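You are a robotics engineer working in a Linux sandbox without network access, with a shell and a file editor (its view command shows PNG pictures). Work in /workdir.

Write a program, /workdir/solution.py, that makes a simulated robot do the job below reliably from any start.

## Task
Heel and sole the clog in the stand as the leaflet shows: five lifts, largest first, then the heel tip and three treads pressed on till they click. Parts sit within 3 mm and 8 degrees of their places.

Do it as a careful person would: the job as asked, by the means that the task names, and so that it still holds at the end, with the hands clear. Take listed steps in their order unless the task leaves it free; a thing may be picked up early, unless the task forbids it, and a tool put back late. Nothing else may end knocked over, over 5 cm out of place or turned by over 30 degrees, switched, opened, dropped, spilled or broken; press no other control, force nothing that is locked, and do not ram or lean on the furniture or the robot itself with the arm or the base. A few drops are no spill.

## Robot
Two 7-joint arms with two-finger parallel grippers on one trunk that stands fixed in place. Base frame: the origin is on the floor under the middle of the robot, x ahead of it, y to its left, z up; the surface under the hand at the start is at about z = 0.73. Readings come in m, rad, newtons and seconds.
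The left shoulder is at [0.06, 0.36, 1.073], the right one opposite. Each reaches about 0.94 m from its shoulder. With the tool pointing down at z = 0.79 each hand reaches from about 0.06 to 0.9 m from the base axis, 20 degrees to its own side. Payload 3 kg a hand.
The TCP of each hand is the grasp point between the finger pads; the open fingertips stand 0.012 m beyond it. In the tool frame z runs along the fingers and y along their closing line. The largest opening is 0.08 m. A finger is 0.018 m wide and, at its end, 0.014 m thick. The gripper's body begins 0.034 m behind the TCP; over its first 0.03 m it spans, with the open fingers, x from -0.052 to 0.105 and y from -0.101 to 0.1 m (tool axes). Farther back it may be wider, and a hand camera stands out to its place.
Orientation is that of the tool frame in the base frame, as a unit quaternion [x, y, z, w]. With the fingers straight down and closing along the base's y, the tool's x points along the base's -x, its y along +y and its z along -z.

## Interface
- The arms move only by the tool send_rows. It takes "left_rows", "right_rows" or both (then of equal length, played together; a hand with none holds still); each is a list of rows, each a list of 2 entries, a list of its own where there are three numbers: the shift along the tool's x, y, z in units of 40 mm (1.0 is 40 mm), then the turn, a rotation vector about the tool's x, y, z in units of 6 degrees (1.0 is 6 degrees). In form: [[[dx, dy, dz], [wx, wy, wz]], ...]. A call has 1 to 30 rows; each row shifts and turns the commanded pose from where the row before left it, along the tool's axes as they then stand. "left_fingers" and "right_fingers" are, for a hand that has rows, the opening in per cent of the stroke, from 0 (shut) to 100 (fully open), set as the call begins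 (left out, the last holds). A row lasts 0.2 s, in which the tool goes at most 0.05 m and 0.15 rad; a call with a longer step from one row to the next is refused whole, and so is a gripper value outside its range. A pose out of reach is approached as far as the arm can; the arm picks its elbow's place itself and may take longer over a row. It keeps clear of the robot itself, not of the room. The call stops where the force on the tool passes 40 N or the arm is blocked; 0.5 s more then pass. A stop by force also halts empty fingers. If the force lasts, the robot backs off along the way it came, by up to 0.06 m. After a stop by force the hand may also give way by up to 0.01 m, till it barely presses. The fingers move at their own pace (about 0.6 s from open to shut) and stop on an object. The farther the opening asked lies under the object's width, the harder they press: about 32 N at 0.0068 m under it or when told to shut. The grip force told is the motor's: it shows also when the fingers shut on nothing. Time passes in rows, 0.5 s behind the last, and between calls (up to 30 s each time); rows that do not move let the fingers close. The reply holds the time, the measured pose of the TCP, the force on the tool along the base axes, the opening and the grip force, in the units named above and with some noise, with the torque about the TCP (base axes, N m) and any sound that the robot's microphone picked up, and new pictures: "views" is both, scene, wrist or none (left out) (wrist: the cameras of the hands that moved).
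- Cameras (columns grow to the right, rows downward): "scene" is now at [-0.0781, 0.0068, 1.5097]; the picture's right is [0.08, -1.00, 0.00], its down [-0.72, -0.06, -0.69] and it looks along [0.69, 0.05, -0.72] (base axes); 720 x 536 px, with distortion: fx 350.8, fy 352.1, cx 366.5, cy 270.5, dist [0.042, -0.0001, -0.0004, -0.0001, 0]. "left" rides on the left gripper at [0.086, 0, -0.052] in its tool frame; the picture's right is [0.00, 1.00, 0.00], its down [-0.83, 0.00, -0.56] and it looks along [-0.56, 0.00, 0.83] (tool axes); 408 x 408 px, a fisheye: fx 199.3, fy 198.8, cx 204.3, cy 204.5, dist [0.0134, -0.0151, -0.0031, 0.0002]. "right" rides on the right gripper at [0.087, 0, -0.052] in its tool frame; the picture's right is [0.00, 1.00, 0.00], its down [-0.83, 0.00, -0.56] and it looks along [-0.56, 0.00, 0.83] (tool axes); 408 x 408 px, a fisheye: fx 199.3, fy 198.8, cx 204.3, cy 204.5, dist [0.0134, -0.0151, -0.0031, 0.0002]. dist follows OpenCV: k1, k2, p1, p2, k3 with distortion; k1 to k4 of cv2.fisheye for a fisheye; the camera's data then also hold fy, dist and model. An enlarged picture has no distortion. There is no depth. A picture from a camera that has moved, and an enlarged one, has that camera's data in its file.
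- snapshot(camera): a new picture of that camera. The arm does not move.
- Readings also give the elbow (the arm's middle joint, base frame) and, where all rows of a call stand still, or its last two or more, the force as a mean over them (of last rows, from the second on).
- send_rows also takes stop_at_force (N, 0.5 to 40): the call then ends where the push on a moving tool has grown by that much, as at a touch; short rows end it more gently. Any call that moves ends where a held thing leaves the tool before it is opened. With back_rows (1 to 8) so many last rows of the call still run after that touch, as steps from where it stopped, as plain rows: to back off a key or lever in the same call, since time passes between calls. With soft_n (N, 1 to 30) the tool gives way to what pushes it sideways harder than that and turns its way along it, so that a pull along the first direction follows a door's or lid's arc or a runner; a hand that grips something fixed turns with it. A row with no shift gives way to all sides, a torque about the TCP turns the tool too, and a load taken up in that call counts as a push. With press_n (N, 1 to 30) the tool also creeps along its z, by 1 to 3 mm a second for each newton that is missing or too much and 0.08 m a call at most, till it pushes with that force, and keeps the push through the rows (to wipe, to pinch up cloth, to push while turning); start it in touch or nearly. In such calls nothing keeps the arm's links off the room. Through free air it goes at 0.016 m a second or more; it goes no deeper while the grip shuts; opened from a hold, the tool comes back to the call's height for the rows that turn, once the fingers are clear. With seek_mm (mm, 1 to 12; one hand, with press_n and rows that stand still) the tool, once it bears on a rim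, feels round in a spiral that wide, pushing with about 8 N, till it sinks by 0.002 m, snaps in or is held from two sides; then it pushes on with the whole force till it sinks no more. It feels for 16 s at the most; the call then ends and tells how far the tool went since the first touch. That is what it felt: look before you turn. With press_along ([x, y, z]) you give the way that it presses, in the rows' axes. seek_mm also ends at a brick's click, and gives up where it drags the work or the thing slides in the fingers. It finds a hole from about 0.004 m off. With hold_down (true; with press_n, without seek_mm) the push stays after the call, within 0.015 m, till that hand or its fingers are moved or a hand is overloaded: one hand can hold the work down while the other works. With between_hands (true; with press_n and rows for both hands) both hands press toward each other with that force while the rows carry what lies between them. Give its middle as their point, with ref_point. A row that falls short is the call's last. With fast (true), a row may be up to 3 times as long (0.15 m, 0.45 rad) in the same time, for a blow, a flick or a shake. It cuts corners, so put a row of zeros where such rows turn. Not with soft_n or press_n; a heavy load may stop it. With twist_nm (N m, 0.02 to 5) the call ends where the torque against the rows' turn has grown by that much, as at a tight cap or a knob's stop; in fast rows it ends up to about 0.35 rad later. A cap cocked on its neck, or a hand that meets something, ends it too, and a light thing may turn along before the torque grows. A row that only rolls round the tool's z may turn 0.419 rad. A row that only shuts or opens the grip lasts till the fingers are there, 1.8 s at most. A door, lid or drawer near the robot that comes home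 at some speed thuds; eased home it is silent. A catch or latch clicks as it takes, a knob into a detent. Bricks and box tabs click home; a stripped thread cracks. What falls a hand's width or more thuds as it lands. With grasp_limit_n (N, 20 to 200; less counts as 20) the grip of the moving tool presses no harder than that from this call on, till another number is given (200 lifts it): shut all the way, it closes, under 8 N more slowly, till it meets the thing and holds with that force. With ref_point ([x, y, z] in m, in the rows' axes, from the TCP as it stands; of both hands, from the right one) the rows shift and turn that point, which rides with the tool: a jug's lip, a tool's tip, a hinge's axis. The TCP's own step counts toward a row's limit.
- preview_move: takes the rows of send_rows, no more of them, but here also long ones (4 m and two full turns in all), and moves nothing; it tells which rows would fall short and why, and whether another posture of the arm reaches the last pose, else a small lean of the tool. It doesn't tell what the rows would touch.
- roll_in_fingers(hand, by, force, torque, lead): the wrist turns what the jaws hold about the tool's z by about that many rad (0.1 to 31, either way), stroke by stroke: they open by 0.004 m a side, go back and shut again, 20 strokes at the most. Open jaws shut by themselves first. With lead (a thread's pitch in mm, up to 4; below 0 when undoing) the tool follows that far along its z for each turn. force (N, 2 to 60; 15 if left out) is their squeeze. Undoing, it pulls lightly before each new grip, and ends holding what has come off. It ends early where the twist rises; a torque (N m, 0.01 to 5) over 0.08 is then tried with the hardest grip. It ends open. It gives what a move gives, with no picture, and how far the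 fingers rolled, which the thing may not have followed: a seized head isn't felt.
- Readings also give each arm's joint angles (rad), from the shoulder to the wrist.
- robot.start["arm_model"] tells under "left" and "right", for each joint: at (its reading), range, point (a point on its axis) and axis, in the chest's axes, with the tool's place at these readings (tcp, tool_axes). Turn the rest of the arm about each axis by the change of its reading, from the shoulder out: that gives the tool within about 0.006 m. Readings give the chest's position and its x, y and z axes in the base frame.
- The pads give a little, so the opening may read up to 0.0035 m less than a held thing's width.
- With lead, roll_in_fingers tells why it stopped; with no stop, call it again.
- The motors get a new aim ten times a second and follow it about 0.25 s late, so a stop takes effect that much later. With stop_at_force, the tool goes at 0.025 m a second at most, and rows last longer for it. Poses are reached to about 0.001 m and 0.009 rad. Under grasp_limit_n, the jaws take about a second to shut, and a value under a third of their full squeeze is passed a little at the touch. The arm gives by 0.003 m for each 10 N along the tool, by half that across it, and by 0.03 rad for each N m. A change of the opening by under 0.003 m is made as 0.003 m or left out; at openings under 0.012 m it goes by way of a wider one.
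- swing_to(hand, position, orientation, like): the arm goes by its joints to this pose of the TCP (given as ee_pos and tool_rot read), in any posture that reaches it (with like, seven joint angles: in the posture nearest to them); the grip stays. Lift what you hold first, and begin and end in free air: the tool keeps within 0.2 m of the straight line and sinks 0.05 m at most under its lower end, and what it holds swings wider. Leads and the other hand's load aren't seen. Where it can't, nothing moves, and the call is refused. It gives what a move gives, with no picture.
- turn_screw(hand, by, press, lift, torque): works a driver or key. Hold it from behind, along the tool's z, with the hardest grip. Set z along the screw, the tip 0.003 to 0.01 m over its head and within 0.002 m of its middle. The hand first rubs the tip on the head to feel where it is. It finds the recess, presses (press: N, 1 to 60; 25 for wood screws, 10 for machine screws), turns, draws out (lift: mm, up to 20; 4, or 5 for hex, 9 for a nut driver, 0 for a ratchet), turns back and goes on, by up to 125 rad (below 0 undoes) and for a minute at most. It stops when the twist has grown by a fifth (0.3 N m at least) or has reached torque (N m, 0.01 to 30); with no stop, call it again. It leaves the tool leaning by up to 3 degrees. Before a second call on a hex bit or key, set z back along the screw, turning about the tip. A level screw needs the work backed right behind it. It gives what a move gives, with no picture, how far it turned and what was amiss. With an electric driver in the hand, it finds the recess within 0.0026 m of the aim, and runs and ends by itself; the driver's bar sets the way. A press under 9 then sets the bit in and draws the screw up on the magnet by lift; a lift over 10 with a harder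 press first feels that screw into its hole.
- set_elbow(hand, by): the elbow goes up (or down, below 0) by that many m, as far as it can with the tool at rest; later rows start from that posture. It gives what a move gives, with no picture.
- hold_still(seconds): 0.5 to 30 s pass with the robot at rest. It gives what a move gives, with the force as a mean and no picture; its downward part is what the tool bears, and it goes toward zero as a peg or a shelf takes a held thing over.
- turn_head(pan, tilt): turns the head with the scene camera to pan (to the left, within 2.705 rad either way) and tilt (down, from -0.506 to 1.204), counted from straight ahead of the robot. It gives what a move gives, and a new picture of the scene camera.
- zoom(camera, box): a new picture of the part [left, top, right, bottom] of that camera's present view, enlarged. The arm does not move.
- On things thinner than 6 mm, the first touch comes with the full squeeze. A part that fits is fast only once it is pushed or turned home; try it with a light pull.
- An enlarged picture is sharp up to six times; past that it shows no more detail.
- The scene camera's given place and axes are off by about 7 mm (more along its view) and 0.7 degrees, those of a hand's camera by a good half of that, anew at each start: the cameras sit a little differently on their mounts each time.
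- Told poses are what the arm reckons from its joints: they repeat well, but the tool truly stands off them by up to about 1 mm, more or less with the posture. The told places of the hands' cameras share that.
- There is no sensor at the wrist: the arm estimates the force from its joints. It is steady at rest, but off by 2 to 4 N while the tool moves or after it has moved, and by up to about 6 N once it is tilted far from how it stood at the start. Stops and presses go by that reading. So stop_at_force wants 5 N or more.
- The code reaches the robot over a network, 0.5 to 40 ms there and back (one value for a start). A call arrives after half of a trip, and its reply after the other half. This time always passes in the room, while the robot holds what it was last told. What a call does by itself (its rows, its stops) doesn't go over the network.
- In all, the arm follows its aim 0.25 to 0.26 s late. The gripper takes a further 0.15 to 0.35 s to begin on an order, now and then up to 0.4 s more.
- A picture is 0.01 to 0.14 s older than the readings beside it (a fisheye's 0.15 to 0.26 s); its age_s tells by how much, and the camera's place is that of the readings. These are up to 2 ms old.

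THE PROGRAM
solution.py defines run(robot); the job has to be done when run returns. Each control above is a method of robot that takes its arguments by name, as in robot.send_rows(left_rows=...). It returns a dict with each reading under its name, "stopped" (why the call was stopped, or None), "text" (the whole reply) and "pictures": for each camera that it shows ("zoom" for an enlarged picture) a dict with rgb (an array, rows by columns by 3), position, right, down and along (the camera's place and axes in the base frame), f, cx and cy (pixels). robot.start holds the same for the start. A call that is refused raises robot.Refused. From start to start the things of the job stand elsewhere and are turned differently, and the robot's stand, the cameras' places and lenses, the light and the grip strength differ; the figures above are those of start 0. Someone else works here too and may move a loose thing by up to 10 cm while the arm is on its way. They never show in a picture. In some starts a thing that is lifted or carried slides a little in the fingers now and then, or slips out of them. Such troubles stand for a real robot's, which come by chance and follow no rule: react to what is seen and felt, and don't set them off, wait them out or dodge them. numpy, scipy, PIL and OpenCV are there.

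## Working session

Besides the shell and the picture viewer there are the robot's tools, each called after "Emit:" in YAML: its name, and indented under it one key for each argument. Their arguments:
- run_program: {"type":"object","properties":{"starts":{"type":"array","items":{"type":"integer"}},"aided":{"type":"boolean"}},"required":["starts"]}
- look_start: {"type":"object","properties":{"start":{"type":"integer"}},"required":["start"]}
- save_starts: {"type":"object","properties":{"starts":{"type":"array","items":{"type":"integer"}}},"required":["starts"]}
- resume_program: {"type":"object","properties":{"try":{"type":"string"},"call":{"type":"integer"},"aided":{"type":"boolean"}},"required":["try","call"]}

Start 0 reads:
time: 0.0
left_ee_pos: [0.5482, 0.3346, 1.1229]
left_tool_rot: [0.001, 1.0, 0.0, 0.0]
left_ft_force: [0.0, 0.0, 0.0]
left_ft_torque: [0.0, 0.0, 0.0]
left_grip_width: 0.08
left_grasp_force: 0.0
left_joint angles: [-0.016, -0.211, 0.063, 2.171, 0.014, 1.182, 0.038]
left_elbow: [0.074, 0.355, 1.399]
right_ee_pos: [0.5401, -0.1312, 1.1147]
right_tool_rot: [0.0, 1.0, -0.001, 0.0]
right_ft_force: [0.0, 0.0, 0.0]
right_ft_torque: [0.0, 0.0, 0.0]
right_grip_width: 0.08
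right_grasp_force: 0.1
right_joint angles: [0.356, -0.077, 0.086, 2.044, 0.007, 1.175, 0.44]
right_elbow: [0.1122, -0.3332, 1.3939]
chest position: [0.0001, 0.0, 1.073]
chest axes: [[1.0, -0.0004, 0.0], [0.0004, 1.0, 0.0], [0.0, 0.0, 1.0]]
head pan, tilt: [0.079, 0.803]
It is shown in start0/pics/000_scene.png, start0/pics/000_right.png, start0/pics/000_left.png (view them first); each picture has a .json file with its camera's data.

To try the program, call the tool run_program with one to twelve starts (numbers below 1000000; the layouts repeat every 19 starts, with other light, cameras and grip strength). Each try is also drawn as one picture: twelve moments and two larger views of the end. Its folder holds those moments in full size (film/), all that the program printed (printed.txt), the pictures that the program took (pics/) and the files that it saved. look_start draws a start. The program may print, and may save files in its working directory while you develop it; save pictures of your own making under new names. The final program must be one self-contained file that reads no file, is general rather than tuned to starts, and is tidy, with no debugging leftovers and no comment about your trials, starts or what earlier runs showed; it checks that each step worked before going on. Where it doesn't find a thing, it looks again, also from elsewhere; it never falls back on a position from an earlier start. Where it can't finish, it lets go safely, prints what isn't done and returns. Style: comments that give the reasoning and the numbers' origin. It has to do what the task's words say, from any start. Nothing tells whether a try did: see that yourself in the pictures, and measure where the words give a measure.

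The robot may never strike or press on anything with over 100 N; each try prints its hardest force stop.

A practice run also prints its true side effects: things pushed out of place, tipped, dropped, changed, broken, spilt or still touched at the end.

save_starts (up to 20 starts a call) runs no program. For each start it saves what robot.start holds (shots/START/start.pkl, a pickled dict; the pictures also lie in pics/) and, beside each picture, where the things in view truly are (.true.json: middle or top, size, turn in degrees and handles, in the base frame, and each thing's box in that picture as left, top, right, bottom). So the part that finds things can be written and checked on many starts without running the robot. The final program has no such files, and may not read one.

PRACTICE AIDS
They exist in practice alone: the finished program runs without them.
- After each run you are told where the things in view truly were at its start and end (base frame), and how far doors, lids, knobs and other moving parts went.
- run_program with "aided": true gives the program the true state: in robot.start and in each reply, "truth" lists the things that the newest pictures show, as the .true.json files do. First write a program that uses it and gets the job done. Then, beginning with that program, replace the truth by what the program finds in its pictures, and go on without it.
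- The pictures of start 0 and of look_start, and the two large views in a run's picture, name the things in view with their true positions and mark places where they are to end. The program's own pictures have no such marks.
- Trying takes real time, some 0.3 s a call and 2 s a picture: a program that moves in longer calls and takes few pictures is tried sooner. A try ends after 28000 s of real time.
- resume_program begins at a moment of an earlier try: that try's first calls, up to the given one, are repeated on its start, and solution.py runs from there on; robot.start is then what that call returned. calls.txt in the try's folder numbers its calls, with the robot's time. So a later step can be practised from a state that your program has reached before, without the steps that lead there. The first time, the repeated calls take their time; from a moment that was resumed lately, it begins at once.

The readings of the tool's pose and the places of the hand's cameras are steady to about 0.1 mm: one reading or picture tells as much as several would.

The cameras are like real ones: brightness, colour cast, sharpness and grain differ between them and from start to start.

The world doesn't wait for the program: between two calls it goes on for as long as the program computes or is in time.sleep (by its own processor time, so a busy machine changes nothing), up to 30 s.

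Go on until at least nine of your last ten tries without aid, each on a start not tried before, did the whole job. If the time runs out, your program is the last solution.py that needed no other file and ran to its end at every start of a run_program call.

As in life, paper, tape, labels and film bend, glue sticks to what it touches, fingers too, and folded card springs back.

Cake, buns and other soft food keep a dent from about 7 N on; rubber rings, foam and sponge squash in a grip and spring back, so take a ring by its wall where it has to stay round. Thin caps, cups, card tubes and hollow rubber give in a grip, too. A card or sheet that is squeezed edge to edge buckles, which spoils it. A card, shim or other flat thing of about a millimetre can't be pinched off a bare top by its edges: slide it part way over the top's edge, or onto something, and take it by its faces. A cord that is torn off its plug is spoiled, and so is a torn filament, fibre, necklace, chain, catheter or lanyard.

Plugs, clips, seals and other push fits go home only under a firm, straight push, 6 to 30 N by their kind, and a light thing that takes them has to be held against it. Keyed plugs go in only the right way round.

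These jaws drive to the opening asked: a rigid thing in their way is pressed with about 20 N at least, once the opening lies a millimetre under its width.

```bash
cd /workdir; ls -laR . | head -50; cat start0/pics/*.json; nproc; free -g; python3 -c "import cv2, scipy, numpy; print(cv2.__version__, scipy.__version__, numpy.__version__)"; pip list 2>/dev/null
```

```text
.:
total 16
drwxr-xr-x  4 agent agent 4096 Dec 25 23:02 .
drwxr-xr-x 22 root  root  4096 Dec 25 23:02 ..
drwxr-xr-x  2 agent agent 4096 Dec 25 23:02 pics
drwxr-xr-x  3 agent agent 4096 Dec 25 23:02 start0

./pics:
total 8
drwxr-xr-x 2 agent agent 4096 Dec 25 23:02 .
drwxr-xr-x 4 agent agent 4096 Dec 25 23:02 ..

./start0:
total 12
drwxr-xr-x 3 agent agent 4096 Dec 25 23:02 .
drwxr-xr-x 4 agent agent 4096 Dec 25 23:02 ..
drwxr-xr-x 2 agent agent 4096 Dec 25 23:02 pics

./start0/pics:
total 1004
drwxr-xr-x 2 agent agent   4096 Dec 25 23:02 .
drwxr-xr-x 3 agent agent   4096 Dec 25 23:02 ..
-rw-r--r-- 1 agent agent    273 Jan  1  1970 000_left.json
-rw-r--r-- 1 agent agent 237194 Jan  1  1970 000_left.png
-rw-r--r-- 1 agent agent    270 Jan  1  1970 000_right.json
-rw-r--r-- 1 agent agent 233826 Jan  1  1970 000_right.png
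-rw-r--r-- 1 agent agent    276 Jan  1  1970 000_scene.json
-rw-r--r-- 1 agent agent 532133 Jan  1  1970 000_scene.png
{"position": [0.4618, 0.3346, 1.1761], "right": [0.0023, 1.0, 0.0007], "down": [0.8276, -0.0023, 0.5613], "along": [0.5613, -0.0008, -0.8276], "f": 199.3, "cx": 204.3, "cy": 204.5, "fy": 198.8, "dist": [0.0134, -0.0151, -0.0031, 0.0002], "model": "fisheye", "age_s": 0.169}{"position": [0.4531, -0.1313, 1.167], "right": [0.0013, 1.0, -0.0], "down": [0.8277, -0.001, 0.5612], "along": [0.5612, -0.0008, -0.8277], "f": 199.3, "cx": 204.3, "cy": 204.5, "fy": 198.8, "dist": [0.0134, -0.0151, -0.0031, 0.0002], "model": "fisheye", "age_s": 0.217}{"position": [-0.0781, 0.0068, 1.5097], "right": [0.0779, -0.997, 0.0], "down": [-0.7175, -0.056, -0.6943], "along": [0.6922, 0.0541, -0.7197], "f": 350.8, "cx": 366.5, "cy": 270.5, "fy": 352.1, "dist": [0.042, -0.0001, -0.0004, -0.0001, 0], "model": "radial", "age_s": 0.027}2
               total        used        free      shared  buff/cache   available
Mem:               3           0           3           0           0           3
Swap:              0           0           0
4.12.0 1.16.1 2.3.5
```

View /workdir/start0/pics/000_scene.png

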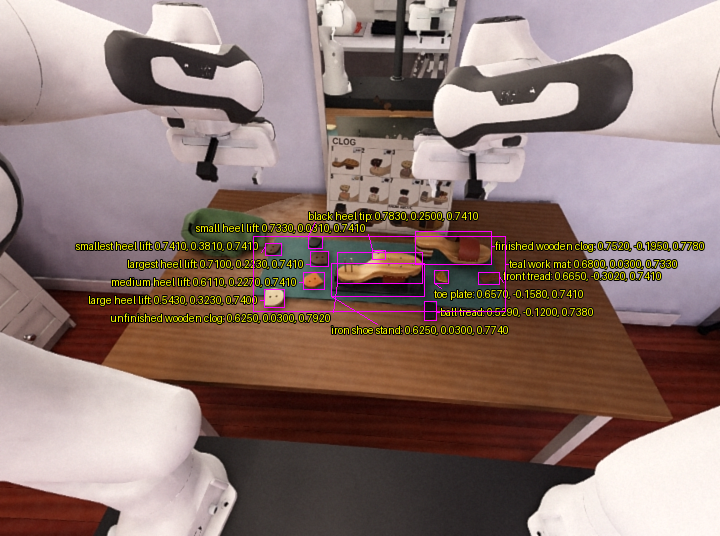

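View /workdir/start0/pics/000_right.png

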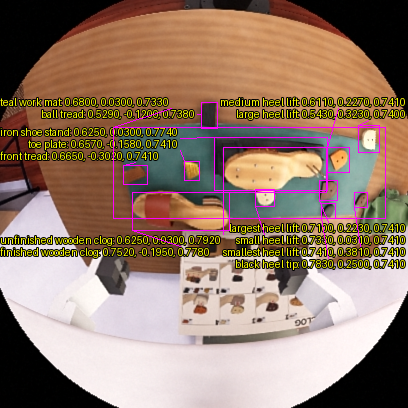

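View /workdir/start0/pics/000_left.png

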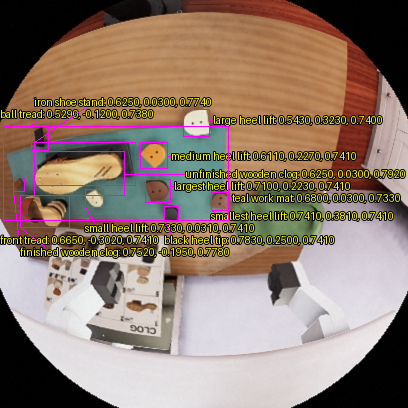

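Emit:
save_starts:
  starts: [0,1,2,3,4,5,6,7,8,9,10,11,12,13,14,15,16,17,18]

```text
shots/0: start.pkl, pics/000_scene.true.json, pics/000_right.true.json, pics/000_left.true.json
shots/1: start.pkl, pics/000_scene.true.json, pics/000_right.true.json, pics/000_left.true.json
shots/2: start.pkl, pics/000_scene.true.json, pics/000_right.true.json, pics/000_left.true.json
shots/3: start.pkl, pics/000_scene.true.json, pics/000_right.true.json, pics/000_left.true.json
shots/4: start.pkl, pics/000_scene.true.json, pics/000_right.true.json, pics/000_left.true.json
shots/5: start.pkl, pics/000_scene.true.json, pics/000_right.true.json, pics/000_left.true.json
shots/6: start.pkl, pics/000_scene.true.json, pics/000_right.true.json, pics/000_left.true.json
shots/7: start.pkl, pics/000_scene.true.json, pics/000_right.true.json, pics/000_left.true.json
shots/8: start.pkl, pics/000_scene.true.json, pics/000_right.true.json, pics/000_left.true.json
shots/9: start.pkl, pics/000_scene.true.json, pics/000_right.true.json, pics/000_left.true.json
shots/10: start.pkl, pics/000_scene.true.json, pics/000_right.true.json, pics/000_left.true.json
shots/11: start.pkl, pics/000_scene.true.json, pics/000_right.true.json, pics/000_left.true.json
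shots/12: start.pkl, pics/000_scene.true.json, pics/000_right.true.json, pics/000_left.true.json
shots/13: start.pkl, pics/000_scene.true.json, pics/000_right.true.json, pics/000_left.true.json
shots/14: start.pkl, pics/000_scene.true.json, pics/000_right.true.json, pics/000_left.true.json
shots/15: start.pkl, pics/000_scene.true.json, pics/000_right.true.json, pics/000_left.true.json
shots/16: start.pkl, pics/000_scene.true.json, pics/000_right.true.json, pics/000_left.true.json
shots/17: start.pkl, pics/000_scene.true.json, pics/000_right.true.json, pics/000_left.true.json
shots/18: start.pkl, pics/000_scene.true.json, pics/000_right.true.json, pics/000_left.true.json
```

Emit:
look_start:
  start: 1

```text
time: 0.0
left_ee_pos: [0.5768, 0.1987, 1.0556]
left_tool_rot: [0.0, 1.0, -0.001, 0.001]
left_ft_force: [0.0, 0.0, 0.0]
left_ft_torque: [0.0, 0.0, 0.0]
left_grip_width: 0.08
left_grasp_force: 0.0
left_joint angles: [0.218, -0.003, 0.084, 2.115, 0.002, 1.028, 0.302]
left_elbow: [0.138, 0.3359, 1.389]
right_ee_pos: [0.5129, -0.3907, 1.0956]
right_tool_rot: [-0.002, 1.0, -0.001, 0.001]
right_ft_force: [0.0, 0.0, 0.0]
right_ft_torque: [0.0, 0.0, 0.0]
right_grip_width: 0.08
right_grasp_force: 0.0
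right_joint angles: [-0.058, -0.302, -0.009, 2.334, -0.005, 1.107, -0.068]
right_elbow: [0.045, -0.3599, 1.399]
chest position: [-0.0, -0.0001, 1.073]
chest axes: [[1.0, 0.0, 0.0], [0.0, 1.0, 0.0], [0.0, 0.0, 1.0]]
head pan, tilt: [-0.113, 0.787]
pictures: runs/002_start1/pics/000_scene.png, runs/002_start1/pics/000_right.png, runs/002_start1/pics/000_left.png
```

```bash
cd /workdir; python3 - <<'E'
import json,pickle
d=json.load(open('shots/0/pics/000_scene.true.json'))
print(json.dumps(d,indent=None)[:9000])
s=pickle.load(open('shots/0/start.pkl','rb'))
for k,v in s.items():
    if k=='pictures':
        for c,p in v.items(): print(c,{a:(b if a!='rgb' else b.shape) for a,b in p.items()})
    else: print(k,v)
E
ls shots/0 shots/0/pics
```

```text
{"time_s": 0.0, "things": [{"name": "largest heel lift", "centre": [0.71, 0.223, 0.741], "size": [0.055, 0.058, 0.01], "yaw": -82.0, "tilt": 0, "foot_top_z": [0.736, 0.746], "box": [310, 251, 328, 266]}, {"name": "large heel lift", "centre": [0.543, 0.323, 0.74], "size": [0.053, 0.054, 0.01], "yaw": 98.0, "tilt": 9, "foot_top_z": [0.73, 0.75], "box": [264, 289, 284, 307]}, {"name": "medium heel lift", "centre": [0.611, 0.227, 0.741], "size": [0.051, 0.05, 0.01], "yaw": -51.0, "tilt": 0, "foot_top_z": [0.736, 0.746], "box": [303, 272, 324, 289]}, {"name": "small heel lift", "centre": [0.733, 0.031, 0.741], "size": [0.049, 0.046, 0.01], "yaw": -156.0, "tilt": 0, "foot_top_z": [0.736, 0.746], "box": [372, 250, 385, 259]}, {"name": "smallest heel lift", "centre": [0.741, 0.381, 0.741], "size": [0.047, 0.042, 0.01], "yaw": -8.0, "tilt": 0, "foot_top_z": [0.736, 0.746], "box": [265, 243, 281, 255]}, {"name": "black heel tip", "centre": [0.783, 0.25, 0.741], "size": [0.045, 0.038, 0.01], "yaw": -10.0, "tilt": 0, "foot_top_z": [0.736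, 0.746], "box": [308, 236, 322, 248]}, {"name": "ball tread", "centre": [0.529, -0.12, 0.738], "size": [0.03, 0.058, 0.01], "yaw": 88.0, "tilt": 7, "foot_top_z": [0.73, 0.747], "box": [424, 301, 436, 320]}, {"name": "front tread", "centre": [0.665, -0.302, 0.741], "size": [0.03, 0.058, 0.01], "yaw": -161.0, "tilt": 0, "foot_top_z": [0.736, 0.746], "box": [478, 272, 499, 284]}, {"name": "toe plate", "centre": [0.657, -0.158, 0.741], "size": [0.03, 0.05, 0.01], "yaw": 101.0, "tilt": 0, "foot_top_z": [0.736, 0.746], "box": [434, 270, 448, 283]}, {"name": "unfinished wooden clog", "centre": [0.625, 0.03, 0.792], "size": [0.24, 0.087, 0.08], "yaw": -90.0, "tilt": 0, "foot_top_z": [0.751, 0.832], "box": [337, 252, 422, 283]}, {"name": "iron shoe stand", "centre": [0.625, 0.03, 0.774], "size": [0.27, 0.09, 0.077], "yaw": -90.0, "tilt": 0, "foot_top_z": [0.736, 0.813], "box": [331, 263, 424, 296]}, {"name": "finished wooden clog", "centre": [0.752, -0.195, 0.778], "size": [0.24, 0.087, 0.085], "yaw": -90.0, "tilt": 0, "foot_top_z": [0.735, 0.821], "box": [415, 231, 491, 264]}, {"name": "teal work mat", "centre": [0.68, 0.03, 0.733], "size": [0.72, 0.26, 0.006], "yaw": -90.0, "tilt": 0, "foot_top_z": [0.73, 0.736], "box": [253, 236, 505, 311]}]}
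stopped None
text time: 0.0
left_ee_pos: [0.5482, 0.3346, 1.1229]
left_tool_rot: [0.001, 1.0, 0.0, 0.0]
left_ft_force: [0.0, 0.0, 0.0]
left_ft_torque: [0.0, 0.0, 0.0]
left_grip_width: 0.08
left_grasp_force: 0.0
left_joint angles: [-0.016, -0.211, 0.063, 2.171, 0.014, 1.182, 0.038]
left_elbow: [0.074, 0.355, 1.399]
right_ee_pos: [0.5401, -0.1312, 1.1147]
right_tool_rot: [0.0, 1.0, -0.001, 0.0]
right_ft_force: [0.0, 0.0, 0.0]
right_ft_torque: [0.0, 0.0, 0.0]
right_grip_width: 0.08
right_grasp_force: 0.1
right_joint angles: [0.356, -0.077, 0.086, 2.044, 0.007, 1.175, 0.44]
right_elbow: [0.1122, -0.3332, 1.3939]
chest position: [0.0001, 0.0, 1.073]
chest axes: [[1.0, -0.0004, 0.0], [0.0004, 1.0, 0.0], [0.0, 0.0, 1.0]]
head pan, tilt: [0.079, 0.803]
time 0.0
left_ee_pos [0.5482, 0.3346, 1.1229]
left_tool_rot [0.001, 1.0, 0.0, 0.0]
left_ft_force [0.0, 0.0, 0.0]
left_ft_torque [0.0, 0.0, 0.0]
left_grip_width 0.08
left_grasp_force 0.0
left_joint angles [-0.016, -0.211, 0.063, 2.171, 0.014, 1.182, 0.038]
left_elbow [0.074, 0.355, 1.399]
right_ee_pos [0.5401, -0.1312, 1.1147]
right_tool_rot [0.0, 1.0, -0.001, 0.0]
right_ft_force [0.0, 0.0, 0.0]
right_ft_torque [0.0, 0.0, 0.0]
right_grip_width 0.08
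right_grasp_force 0.1
right_joint angles [0.356, -0.077, 0.086, 2.044, 0.007, 1.175, 0.44]
right_elbow [0.1122, -0.3332, 1.3939]
chest position [0.0001, 0.0, 1.073]
chest axes [[1.0, -0.0004, 0.0], [0.0004, 1.0, 0.0], [0.0, 0.0, 1.0]]
head pan, tilt [0.079, 0.803]
scene {'position': array([-0.0781,  0.0068,  1.5097]), 'right': array([ 0.0779, -0.997 ,  0.    ]), 'down': array([-0.7175, -0.056 , -0.6943]), 'along': array([ 0.6922,  0.0541, -0.7197]), 'f': 350.8, 'cx': 366.5, 'cy': 270.5, 'fy': 352.1, 'dist': array([ 0.042 , -0.0001, -0.0004, -0.0001,  0.    ]), 'model': 'radial', 'age_s': 0.027, 'rgb': (536, 720, 3)}
right {'position': array([ 0.4531, -0.1313,  1.167 ]), 'right': array([ 0.0013,  1.    , -0.    ]), 'down': array([ 0.8277, -0.001 ,  0.5612]), 'along': array([ 5.612e-01, -8.000e-04, -8.277e-01]), 'f': 199.3, 'cx': 204.3, 'cy': 204.5, 'fy': 198.8, 'dist': array([ 0.0134, -0.0151, -0.0031,  0.0002]), 'model': 'fisheye', 'age_s': 0.217, 'rgb': (408, 408, 3)}
left {'position': array([0.4618, 0.3346, 1.1761]), 'right': array([2.3e-03, 1.0e+00, 7.0e-04]), 'down': array([ 0.8276, -0.0023,  0.5613]), 'along': array([ 5.613e-01, -8.000e-04, -8.276e-01]), 'f': 199.3, 'cx': 204.3, 'cy': 204.5, 'fy': 198.8, 'dist': array([ 0.0134, -0.0151, -0.0031,  0.0002]), 'model': 'fisheye', 'age_s': 0.169, 'rgb': (408, 408, 3)}
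arm_model {'left': {'at': [-0.01518, -0.21188, 0.06196, 2.17136, 0.01466, 1.18229, 0.03875], 'range': [[-2.86234, 2.86234], [-1.72788, 1.72788], [-2.86234, 2.86234], [0.10472, 3.03687], [-2.86234, 2.86234], [-0.57596, 3.12414], [-3.64774, 2.07694]], 'point': [[0.06, 0.36, 0.0], [0.06, 0.36, 0.0], [-0.0065, 0.359, 0.3089], [0.0741, 0.3551, 0.3262], [0.4604, 0.3385, 0.2569], [0.4604, 0.3385, 0.2569], [0.5482, 0.3349, 0.1499]], 'axis': [[0.0, 0.0, -1.0], [-0.0152, 0.9999, 0.0], [0.2103, 0.0032, -0.9776], [0.0454, 0.9989, 0.013], [-0.9245, 0.0371, 0.3793], [0.0399, 0.9992, -0.0005], [0.0004, 0.0004, 1.0]], 'slides': [False, False, False, False, False, False, False], 'tcp': [0.5482, 0.3349, 0.0499], 'tool_axes': [[-1.0, 0.0012, 0.0004], [0.0012, 1.0, -0.0004], [-0.0004, -0.0004, -1.0]]}, 'right': {'at': [0.3564, -0.0761, 0.08639, 2.04378, 0.00628, 1.17496, 0.44017], 'range': [[-2.86234, 2.86234], [-1.72788, 1.72788], [-2.86234, 2.86234], [0.10472, 3.03687], [-2.86234, 2.86234], [-0.57596, 3.12414], [-3.64774, 2.07694]], 'point': [[0.06, -0.36, 0.0], [0.06, -0.36, 0.0], [0.0375, -0.3684, 0.3151], [0.1118, -0.3331, 0.3213], [0.4608, -0.1682, 0.2489], [0.4608, -0.1682, 0.2489], [0.5404, -0.1309, 0.1417]], 'axis': [[0.0, 0.0, 1.0], [-0.3489, 0.9371, 0.0], [-0.0712, -0.0265, 0.9971], [-0.4283, 0.9036, -0.0066], [0.8344, 0.3926, -0.3869], [-0.4261, 0.9047, -0.0007], [-0.0009, -0.0012, -1.0]], 'slides': [False, False, False, False, False, False, False], 'tcp': [0.5403, -0.131, 0.0417], 'tool_axes': [[-1.0, 0.0001, 0.0009], [0.0001, 1.0, -0.0012], [-0.0009, -0.0012, -1.0]]}}
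shots/0:
pics
start.pkl

shots/0/pics:
000_left.json
000_left.png
000_left.true.json
000_right.json
000_right.png
000_right.true.json
000_scene.json
000_scene.png
000_scene.true.json
```

View /workdir/runs/002_start1/pics/000_scene.png

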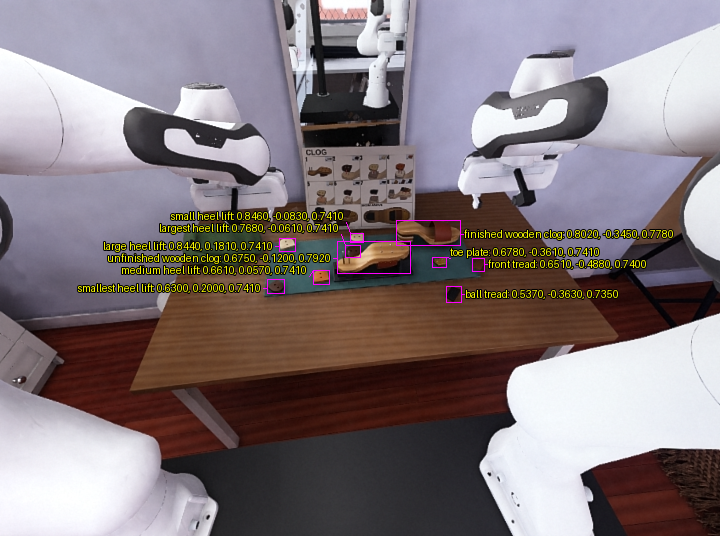

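```bash
cd /workdir; python3 - <<'E'
import json,pickle
for s in range(19):
    T={}
    for c in ['scene','left','right']:
        for t in json.load(open(f'shots/{s}/pics/000_{c}.true.json'))['things']: T[t['name']]=t
    st=pickle.load(open(f'shots/{s}/start.pkl','rb'))
    print('---',s, st['left_ee_pos'], st['right_ee_pos'], st['chest position'], st['head pan, tilt'])
    for n,t in T.items():
        print('   %-24s'%n, t['centre'], t['size'], t['yaw'], t['tilt'], t['foot_top_z'], {k:v for k,v in t.items() if k not in('name','centre','size','yaw','tilt','foot_top_z','box')} or '')
E
cat > solution.py <<'E'
def run(robot):
    robot.zoom(camera="scene", box=[320,125,460,240])
    robot.zoom(camera="scene", box=[320,125,390,185])
    robot.zoom(camera="scene", box=[320,225,440,315])
    robot.zoom(camera="scene", box=[240,225,360,315])
    robot.zoom(camera="scene", box=[400,225,520,325])
    robot.zoom(camera="right", box=[170,250,330,350])
    robot.zoom(camera="right", box=[210,110,340,220])
E
```

```text
--- 0 [0.5482, 0.3346, 1.1229] [0.5401, -0.1312, 1.1147] [0.0001, 0.0, 1.073] [0.079, 0.803]
   largest heel lift        [0.71, 0.223, 0.741] [0.055, 0.058, 0.01] -82.0 0 [0.736, 0.746] 
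   large heel lift          [0.543, 0.323, 0.74] [0.053, 0.054, 0.01] 98.0 9 [0.73, 0.75] 
   medium heel lift         [0.611, 0.227, 0.741] [0.051, 0.05, 0.01] -51.0 0 [0.736, 0.746] 
   small heel lift          [0.733, 0.031, 0.741] [0.049, 0.046, 0.01] -156.0 0 [0.736, 0.746] 
   smallest heel lift       [0.741, 0.381, 0.741] [0.047, 0.042, 0.01] -8.0 0 [0.736, 0.746] 
   black heel tip           [0.783, 0.25, 0.741] [0.045, 0.038, 0.01] -10.0 0 [0.736, 0.746] 
   ball tread               [0.529, -0.12, 0.738] [0.03, 0.058, 0.01] 88.0 7 [0.73, 0.747] 
   front tread              [0.665, -0.302, 0.741] [0.03, 0.058, 0.01] -161.0 0 [0.736, 0.746] 
   toe plate                [0.657, -0.158, 0.741] [0.03, 0.05, 0.01] 101.0 0 [0.736, 0.746] 
   unfinished wooden clog   [0.625, 0.03, 0.792] [0.24, 0.087, 0.08] -90.0 0 [0.751, 0.832] 
   iron shoe stand          [0.625, 0.03, 0.774] [0.27, 0.09, 0.077] -90.0 0 [0.736, 0.813] 
   finished wooden clog     [0.752, -0.195, 0.778] [0.24, 0.087, 0.085] -90.0 0 [0.735, 0.821] 
   teal work mat            [0.68, 0.03, 0.733] [0.72, 0.26, 0.006] -90.0 0 [0.73, 0.736] 
--- 1 [0.5768, 0.1987, 1.0556] [0.5129, -0.3907, 1.0956] [-0.0, -0.0001, 1.073] [-0.113, 0.787]
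   largest heel lift        [0.768, -0.061, 0.741] [0.055, 0.058, 0.01] -97.0 0 [0.736, 0.746] 
   large heel lift          [0.844, 0.181, 0.741] [0.053, 0.054, 0.01] -163.0 0 [0.736, 0.746] 
   medium heel lift         [0.661, 0.057, 0.741] [0.051, 0.05, 0.01] -174.0 0 [0.736, 0.746] 
   small heel lift          [0.846, -0.083, 0.741] [0.049, 0.046, 0.01] -94.0 0 [0.736, 0.746] 
   smallest heel lift       [0.63, 0.2, 0.741] [0.047, 0.042, 0.01] 40.0 0 [0.736, 0.746] 
   black heel tip           [0.793, -0.166, 0.741] [0.045, 0.038, 0.01] 70.0 0 [0.736, 0.746] 
   ball tread               [0.537, -0.363, 0.735] [0.03, 0.058, 0.01] -131.0 0 [0.73, 0.74] 
   front tread              [0.651, -0.488, 0.74] [0.03, 0.058, 0.01] -130.0 10 [0.73, 0.75] 
   toe plate                [0.678, -0.361, 0.741] [0.03, 0.05, 0.01] -174.0 0 [0.736, 0.746] 
   unfinished wooden clog   [0.675, -0.12, 0.792] [0.24, 0.087, 0.08] -90.0 0 [0.751, 0.832] 
   finished wooden clog     [0.802, -0.345, 0.778] [0.24, 0.087, 0.085] -90.0 0 [0.735, 0.821] 
--- 2 [0.6747, 0.151, 1.075] [0.4345, -0.342, 1.0494] [-0.0, 0.0, 1.0731] [-0.093, 0.843]
   largest heel lift        [0.71, 0.073, 0.741] [0.055, 0.058, 0.01] -82.0 0 [0.736, 0.746] 
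   large heel lift          [0.572, 0.253, 0.739] [0.053, 0.054, 0.01] 3.0 9 [0.73, 0.748] 
   medium heel lift         [0.62, 0.071, 0.741] [0.051, 0.05, 0.01] -85.0 0 [0.736, 0.746] 
   small heel lift          [0.736, -0.07, 0.741] [0.049, 0.046, 0.01] 7.0 0 [0.736, 0.746] 
   smallest heel lift       [0.539, 0.116, 0.739] [0.047, 0.042, 0.01] 131.0 8 [0.73, 0.749] 
   black heel tip           [0.779, -0.182, 0.741] [0.045, 0.038, 0.01] -114.0 0 [0.736, 0.746] 
   ball tread               [0.645, -0.499, 0.739] [0.03, 0.058, 0.01] 135.0 8 [0.729, 0.748] 
   front tread              [0.472, -0.414, 0.735] [0.03, 0.058, 0.01] -165.0 0 [0.73, 0.74] 
   toe plate                [0.561, -0.43, 0.741] [0.03, 0.05, 0.01] -141.0 0 [0.736, 0.746] 
   unfinished wooden clog   [0.625, -0.12, 0.792] [0.24, 0.087, 0.08] -90.0 0 [0.751, 0.832] 
   iron shoe stand          [0.625, -0.12, 0.774] [0.27, 0.09, 0.077] -90.0 0 [0.736, 0.813] 
   clog leaflet             [0.925, -0.074, 0.863] [0.42, 0.193, 0.265] -90.0 0 [0.73, 0.995] 
   finished wooden clog     [0.752, -0.345, 0.778] [0.24, 0.087, 0.085] -90.0 0 [0.735, 0.821] Traceback (most recent call last):
  File "<stdin>", line 9, in <module>
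KeyError: 'size'
```

Emit:
run_program:
  starts: [0]
  aided: true

```text
start 0: the program ran to its end; ended at 0 s after 7 calls; force stops 0; side effects: none; picture: runs/003_start0/film.png
truly, at the start (base frame, m): largest heel lift middle [0.71, 0.223, 0.741], turned -82.0 degrees; large heel lift middle [0.543, 0.323, 0.74], turned 98.0 degrees; medium heel lift middle [0.611, 0.227, 0.741], turned -51.0 degrees; small heel lift middle [0.733, 0.031, 0.741], turned -156.0 degrees; smallest heel lift middle [0.741, 0.381, 0.741], turned -8.0 degrees; black heel tip middle [0.783, 0.25, 0.741], turned -10.0 degrees; ball tread middle [0.529, -0.12, 0.738], turned 88.0 degrees; front tread middle [0.665, -0.302, 0.741], turned -161.0 degrees; toe plate middle [0.657, -0.158, 0.741], turned 101.0 degrees; unfinished wooden clog middle [0.625, 0.03, 0.792], turned -90.0 degrees; iron shoe stand middle [0.625, 0.03, 0.774], turned -90.0 degrees; finished wooden clog middle [0.752, -0.195, 0.778], turned -90.0 degrees; teal work mat middle [0.68, 0.03, 0.733], turned -90.0 degrees
truly, at the end (base frame, m): largest heel lift middle [0.71, 0.223, 0.741], turned -82.0 degrees; large heel lift middle [0.543, 0.323, 0.74], turned 98.0 degrees; medium heel lift middle [0.611, 0.227, 0.741], turned -51.0 degrees; small heel lift middle [0.733, 0.031, 0.741], turned -156.0 degrees; smallest heel lift middle [0.741, 0.381, 0.741], turned -8.0 degrees; black heel tip middle [0.783, 0.25, 0.741], turned -10.0 degrees; ball tread middle [0.529, -0.12, 0.738], turned 88.0 degrees; front tread middle [0.665, -0.302, 0.741], turned -161.0 degrees; toe plate middle [0.657, -0.158, 0.741], turned 101.0 degrees; unfinished wooden clog middle [0.625, 0.03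, 0.792], turned -90.0 degrees; iron shoe stand middle [0.625, 0.03, 0.774], turned -90.0 degrees; finished wooden clog middle [0.752, -0.195, 0.778], turned -90.0 degrees; teal work mat middle [0.68, 0.03, 0.733], turned -90.0 degrees
```

```bash
cd /workdir; ls -R runs/003_start0 | head -60; python3 - <<'E'
import json,pickle
for s in range(19):
    T={}
    for c in ['scene','left','right']:
        for t in json.load(open(f'shots/{s}/pics/000_{c}.true.json'))['things']: T[t['name']]=t
    st=pickle.load(open(f'shots/{s}/start.pkl','rb'))
    print('---',s, st['left_ee_pos'], st['right_ee_pos'], st['head pan, tilt'])
    c=T['unfinished wooden clog']['centre']
    o=[]
    for n,t in T.items():
        if 'size' not in t: o.append(str(t)); continue
        p=t['centre']
        if 'clog' in n or 'mat' in n or 'stand' in n: o.append('%s %s %.0f'%(n[:10],p,t['yaw']))
        elif any(k in n for k in ('lift','tip','tread','plate')): o.append('%s (%d,%d) t%d'%(n.split()[0],(p[0]-c[0])*1000,(p[1]-c[1])*1000,t['tilt']))
        else: o.append('%s %s %s'%(n,p,t['size']))
    print('; '.join(o))
E
```

```text
runs/003_start0:
calls.txt
film
film.png
pics
printed.txt
solution.py

runs/003_start0/film:
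00_0s.png
01_0s.png
02_0s.png
03_0s.png
04_0s.png
05_0s.png
06_0s.png
07_0s.png
08_0s.png
09_0s.png
10_0s.png
11_0s.png

runs/003_start0/pics:
000_left.json
000_left.png
000_right.json
000_right.png
000_scene.json
000_scene.png
001_zoom.json
001_zoom.png
002_zoom.json
002_zoom.png
003_zoom.json
003_zoom.png
004_zoom.json
004_zoom.png
005_zoom.json
005_zoom.png
006_zoom.json
006_zoom.png
007_zoom.json
007_zoom.png
--- 0 [0.5482, 0.3346, 1.1229] [0.5401, -0.1312, 1.1147] [0.079, 0.803]
largest (84,193) t0; large (-81,293) t9; medium (-14,197) t0; small (107,1) t0; smallest (115,351) t0; black (158,220) t0; ball (-95,-150) t7; front (40,-331) t0; toe (32,-188) t0; unfinished [0.625, 0.03, 0.792] -90; iron shoe  [0.625, 0.03, 0.774] -90; finished w [0.752, -0.195, 0.778] -90; teal work  [0.68, 0.03, 0.733] -90
--- 1 [0.5768, 0.1987, 1.0556] [0.5129, -0.3907, 1.0956] [-0.113, 0.787]
largest (92,59) t0; large (168,301) t0; medium (-14,177) t0; small (170,36) t0; smallest (-45,320) t0; black (118,-46) t0; ball (-138,-243) t0; front (-24,-368) t10; toe (3,-241) t0; unfinished [0.675, -0.12, 0.792] -90; finished w [0.802, -0.345, 0.778] -90
--- 2 [0.6747, 0.151, 1.075] [0.4345, -0.342, 1.0494] [-0.093, 0.843]
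largest (84,193) t0; large (-53,373) t9; medium (-5,191) t0; small (110,49) t0; smallest (-85,236) t8; black (154,-62) t0; ball (20,-379) t8; front (-153,-294) t0; toe (-63,-310) t0; unfinished [0.625, -0.12, 0.792] -90; iron shoe  [0.625, -0.12, 0.774] -90; clog leafl [0.925, -0.074, 0.863] -90; finished w [0.752, -0.345, 0.778] -90; {'name': 'green shorts', 'centre': [0.796, 0.413, 0.763], 'corners': [[0.758, 0.264, 0.732], [0.877, 0.289, 0.733], [0.851, 0.518, 0.731], [0.703, 0.487, 0.764]], 'top_z': 0.845, 'own_corners': [[0.75, 0.423, 0.731], [0.759, 0.294, 0.731], [0.863, 0.295, 0.736], [0.889, 0.443, 0.732]], 'lies_open': 0.18, 'neck': [0.816, 0.337, 0.731], 'box': [362, 222, 419, 278]}; teal work  [0.68, -0.12, 0.733] -90
--- 3 [0.4564, 0.2829, 1.0576] [0.5629, -0.1518, 1.1355] [-0.087, 0.833]
largest (98,119) t0; large (167,317) t0; medium (-55,289) t0; small (108,-38) t0; smallest (38,265) t0; black (164,93) t0; ball (-207,-127) t0; front (-124,-384) t0; toe (13,-299) t0; unfinished [0.675, 0.03, 0.792] -90; iron shoe  [0.675, 0.03, 0.774] -90; finished w [0.802, -0.195, 0.778] -90
--- 4 [0.5549, 0.3027, 1.0402] [0.573, -0.1743, 1.0766] [-0.15, 0.874]
largest (85,192) t0; large (-76,311) t9; medium (-64,221) t0; small (159,158) t0; smallest (185,289) t15; black (141,-44) t0; ball (-33,-277) t0; front (-25,-438) t0; toe (-64,-184) t0; unfinished [0.575, -0.02, 0.792] -90; finished w [0.702, -0.245, 0.778] -90; iron shoe  [0.575, -0.02, 0.774] -90; teal work  [0.63, -0.02, 0.733] -90; {'name': 'green shorts', 'centre': [0.746, 0.513, 0.763], 'corners': [[0.708, 0.364, 0.732], [0.827, 0.389, 0.733], [0.801, 0.618, 0.731], [0.653, 0.587, 0.764]], 'top_z': 0.845, 'own_corners': [[0.7, 0.523, 0.731], [0.709, 0.394, 0.731], [0.813, 0.395, 0.736], [0.839, 0.543, 0.732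]], 'lies_open': 0.18, 'neck': [0.766, 0.437, 0.731], 'box': [367, 173, 424, 232]}; clog leafl [0.897, -0.082, 0.863] -84
--- 5 [0.6524, 0.1377, 1.075] [0.5434, -0.2606, 1.0435] [-0.175, 0.813]
largest (153,203) t0; large (9,347) t0; medium (-5,191) t0; small (110,88) t0; smallest (166,338) t0; black (129,-2) t0; ball (-85,-447) t0; front (39,-200) t0; toe (-41,-251) t0; unfinished [0.625, -0.07, 0.792] -90; iron shoe  [0.625, -0.07, 0.774] -90; finished w [0.752, -0.295, 0.778] -90; teal work  [0.68, -0.07, 0.733] -90
--- 6 [0.6706, 0.1519, 1.0967] [0.5068, -0.3028, 1.0932] [-0.089, 0.787]
largest (89,149) t0; large (-34,333) t0; medium (-85,135) t10; small (166,185) t0; smallest (64,310) t0; black (167,109) t0; ball (-89,-332) t10; front (-47,-226) t0; toe (-10,-434) t0; unfinished [0.675, -0.07, 0.792] -90; iron shoe  [0.675, -0.07, 0.774] -90; teal work  [0.73, -0.07, 0.733] -90; finished w [0.802, -0.295, 0.778] -90; clog leafl [0.984, -0.003, 0.863] -90
--- 7 [0.6168, 0.1863, 1.0317] [0.5511, -0.2563, 1.1092] [-0.079, 0.768]
largest (85,193) t0; large (5,321) t0; medium (-33,209) t0; small (101,98) t0; smallest (110,273) t0; black (162,6) t0; ball (-24,-208) t0; front (30,-376) t8; toe (-122,-286) t0; unfinished [0.725, -0.12, 0.792] -90; iron shoe  [0.725, -0.12, 0.774] -90; {'name': 'green shorts', 'centre': [0.896, 0.413, 0.763], 'corners': [[0.858, 0.264, 0.732], [0.977, 0.289, 0.733], [0.951, 0.518, 0.731], [0.803, 0.487, 0.764]], 'top_z': 0.845, 'own_corners': [[0.85, 0.423, 0.731], [0.859, 0.294, 0.731], [0.963, 0.295, 0.736], [0.989, 0.443, 0.732]], 'lies_open': 0.18, 'neck': [0.916, 0.337, 0.731], 'box': [343, 213, 402, 264]}
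--- 8 [0.4421, 0.3381, 1.1005] [0.6732, -0.1386, 1.0842] [0.162, 0.972]
largest (140,178) t0; large (-15,336) t0; medium (11,253) t0; small (103,-45) t0; smallest (166,310) t0; black (163,75) t0; ball (-121,-114) t0; front (-180,-246) t0; toe (-12,-364) t16; finished w [0.702, -0.145, 0.778] -90; unfinished [0.575, 0.08, 0.792] -90; clog leafl [0.897, 0.036, 0.863] -94; iron shoe  [0.575, 0.08, 0.774] -90; teal work  [0.63, 0.08, 0.733] -90
--- 9 [0.572, 0.2521, 1.1204] [0.5134, -0.1884, 1.1157] [-0.059, 0.883]
largest (85,193) t0; large (3,319) t0; medium (-87,200) t7; small (149,117) t0; smallest (123,314) t0; black (91,26) t0; ball (-6,-188) t0; front (-78,-370) t10; toe (-137,-289) t0; unfinished [0.575, 0.03, 0.792] -90; finished w [0.702, -0.195, 0.778] -90; iron shoe  [0.575, 0.03, 0.774] -90; teal work  [0.63, 0.03, 0.733] -90
--- 10 [0.5613, 0.322, 1.067] [0.5595, -0.1575, 1.0683] [-0.014, 0.86]
largest (77,207) t0; large (12,347) t0; medium (-68,182) t0; small (160,222) t0; smallest (127,302) t0; black (119,-9) t0; ball (10,-313) t0; front (35,-188) t0; toe (-77,-359) t23; unfinished [0.575, 0.03, 0.792] -90; finished w [0.702, -0.195, 0.778] -90; iron shoe  [0.575, 0.03, 0.774] -90; teal work  [0.63, 0.03, 0.733] -90; {'name': 'green shorts', 'centre': [0.746, 0.563, 0.763], 'corners': [[0.708, 0.414, 0.732], [0.827, 0.439, 0.733], [0.801, 0.668, 0.731], [0.653, 0.637, 0.764]], 'top_z': 0.845, 'own_corners': [[0.7, 0.573, 0.731], [0.709, 0.444, 0.731], [0.813, 0.445, 0.736], [0.839, 0.593, 0.732]], 'lies_open': 0.18, 'neck': [0.766, 0.487, 0.731], 'box': [374, 179, 427, 236]}
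--- 11 [0.6168, 0.2615, 1.1392] [0.4639, -0.2713, 1.1212] [-0.086, 0.85]Traceback (most recent call last):
  File "<stdin>", line 8, in <module>
KeyError: 'unfinished wooden clog'
```

View /workdir/runs/003_start0/pics/001_zoom.png

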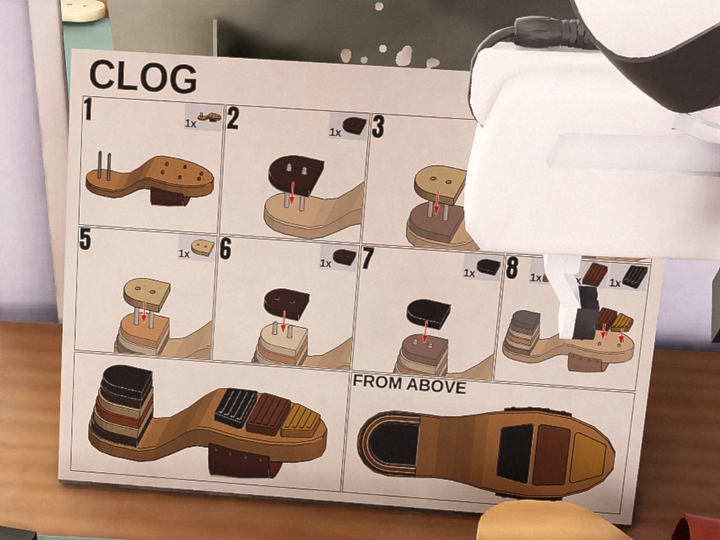

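View /workdir/runs/003_start0/pics/003_zoom.png

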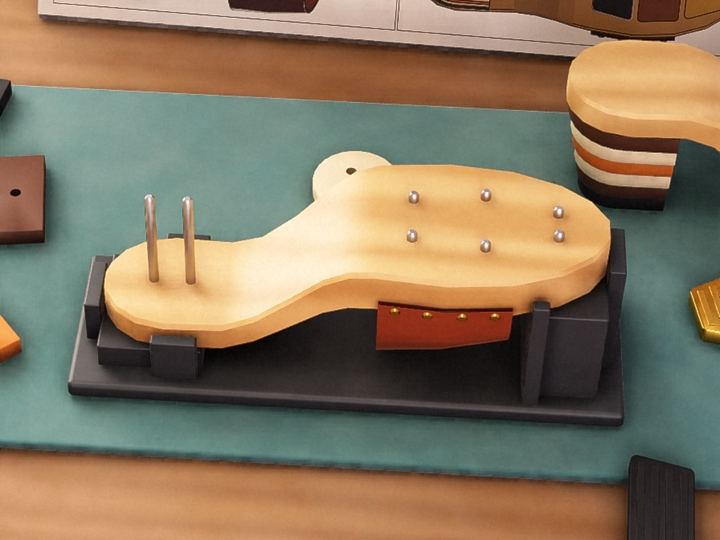

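View /workdir/runs/003_start0/pics/007_zoom.png

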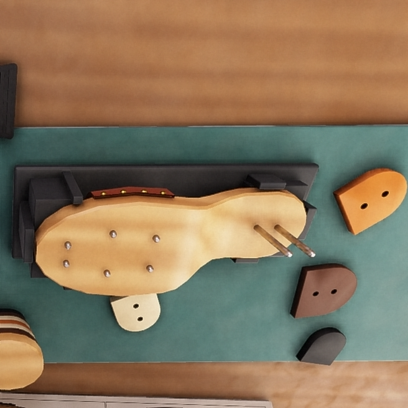

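View /workdir/runs/003_start0/film.png

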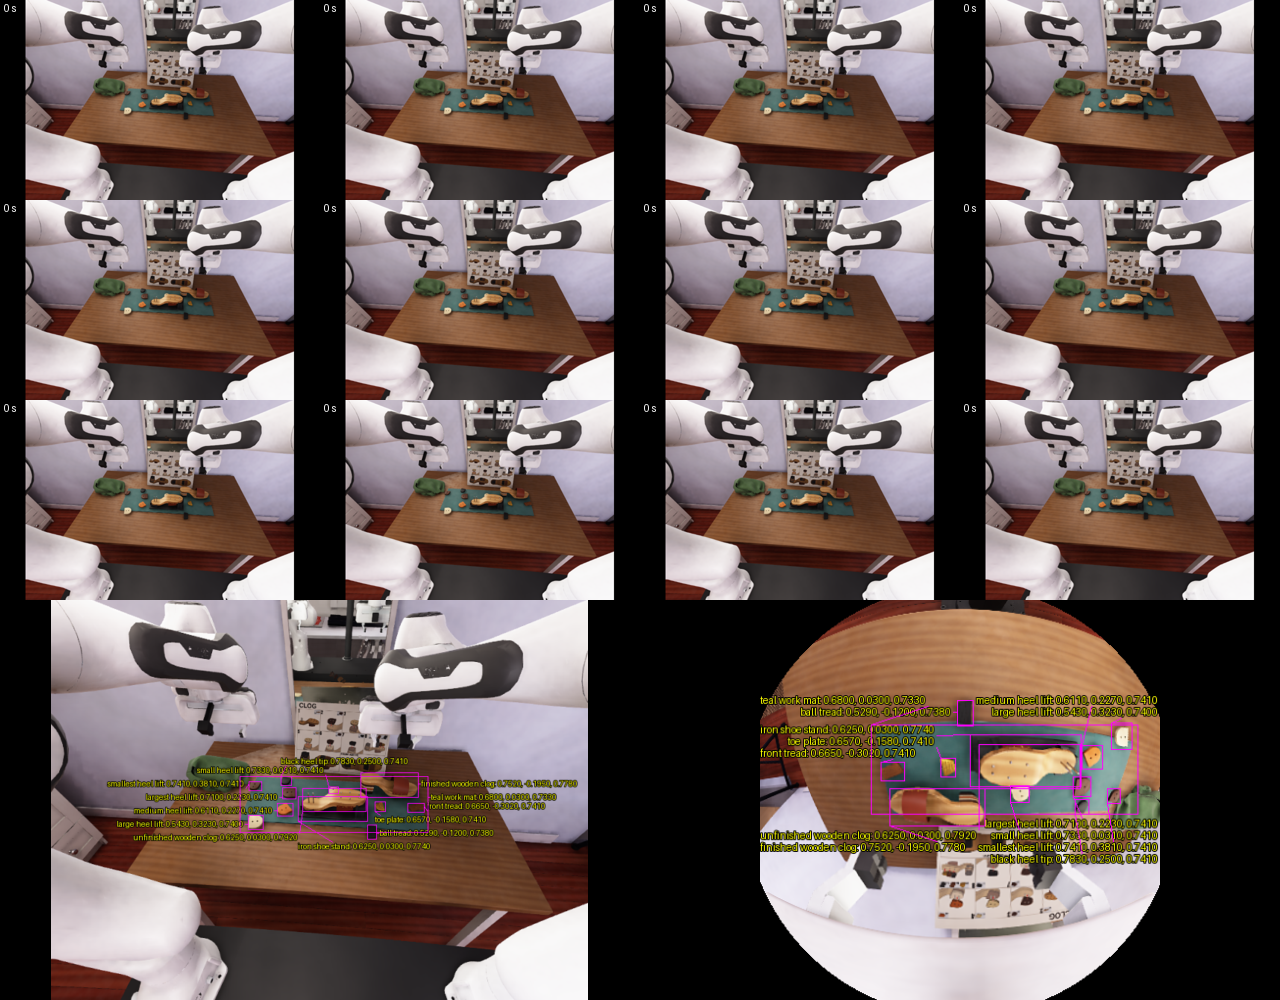

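```bash
cd /workdir; python3 - <<'E'
import json,pickle
for s in range(11,19):
    T={}
    for c in ['scene','left','right']:
        for t in json.load(open(f'shots/{s}/pics/000_{c}.true.json'))['things']: T[t['name']]=t
    st=pickle.load(open(f'shots/{s}/start.pkl','rb'))
    print('---',s, st['left_ee_pos'], st['right_ee_pos'], st['head pan, tilt'])
    if 'unfinished wooden clog' in T: c=T['unfinished wooden clog']['centre']
    elif 'iron shoe stand' in T: c=T['iron shoe stand']['centre']
    else:
        c=T['finished wooden clog']['centre']; c=[c[0]-.127,c[1]+.225]
    o=[]
    for n,t in T.items():
        if 'size' not in t: continue
        p=t['centre']
        if 'clog' in n or 'mat' in n or 'stand' in n: o.append('%s %s %.0f'%(n[:10],p,t['yaw']))
        elif any(k in n for k in ('lift','tip','tread','plate')): o.append('%s (%d,%d) t%d'%(n.split()[0],(p[0]-c[0])*1000,(p[1]-c[1])*1000,t['tilt']))
        else: o.append('%s %s %s'%(n,p,t['size']))
    print('; '.join(o))
from PIL import Image
import numpy as np
ims=[]
for s in range(19):
    st=pickle.load(open(f'shots/{s}/start.pkl','rb'))
    ims.append(st['pictures']['scene']['rgb'][110:370,150:620])
ims.append(ims[0]*0)
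Image.fromarray(np.vstack([np.hstack(ims[i*4:i*4+4]) for i in range(5)])).save('pics/all.png')
E
cat runs/003_start0/pics/007_zoom.json runs/003_start0/pics/003_zoom.json; cat runs/003_start0/calls.txt
```

```text
--- 11 [0.6168, 0.2615, 1.1392] [0.4639, -0.2713, 1.1212] [-0.086, 0.85]
{"position": [0.453, -0.1311, 1.1671], "right": [0.0009, 1.0, -0.0002], "down": [0.8278, -0.0006, 0.5611], "along": [0.5611, -0.0006, -0.8278], "f": 470.9, "cx": -13.7, "cy": 329.1, "age_s": 0.227}{"position": [-0.0781, 0.0067, 1.5097], "right": [0.0782, -0.9969, 0.0], "down": [-0.7175, -0.0563, -0.6943], "along": [0.6922, 0.0543, -0.7197], "f": 2107.8, "cx": 279.1, "cy": 272.7, "age_s": 0.054}1 0.0 s zoom
2 0.0 s zoom
3 0.1 s zoom
4 0.1 s zoom
5 0.1 s zoom
6 0.1 s zoom
7 0.1 s zoomTraceback (most recent call last):
  File "<stdin>", line 11, in <module>
KeyError: 'finished wooden clog'
```

View /workdir/pics/all.png

```text
The path /workdir/pics/all.png does not exist. Please provide a valid path.
```

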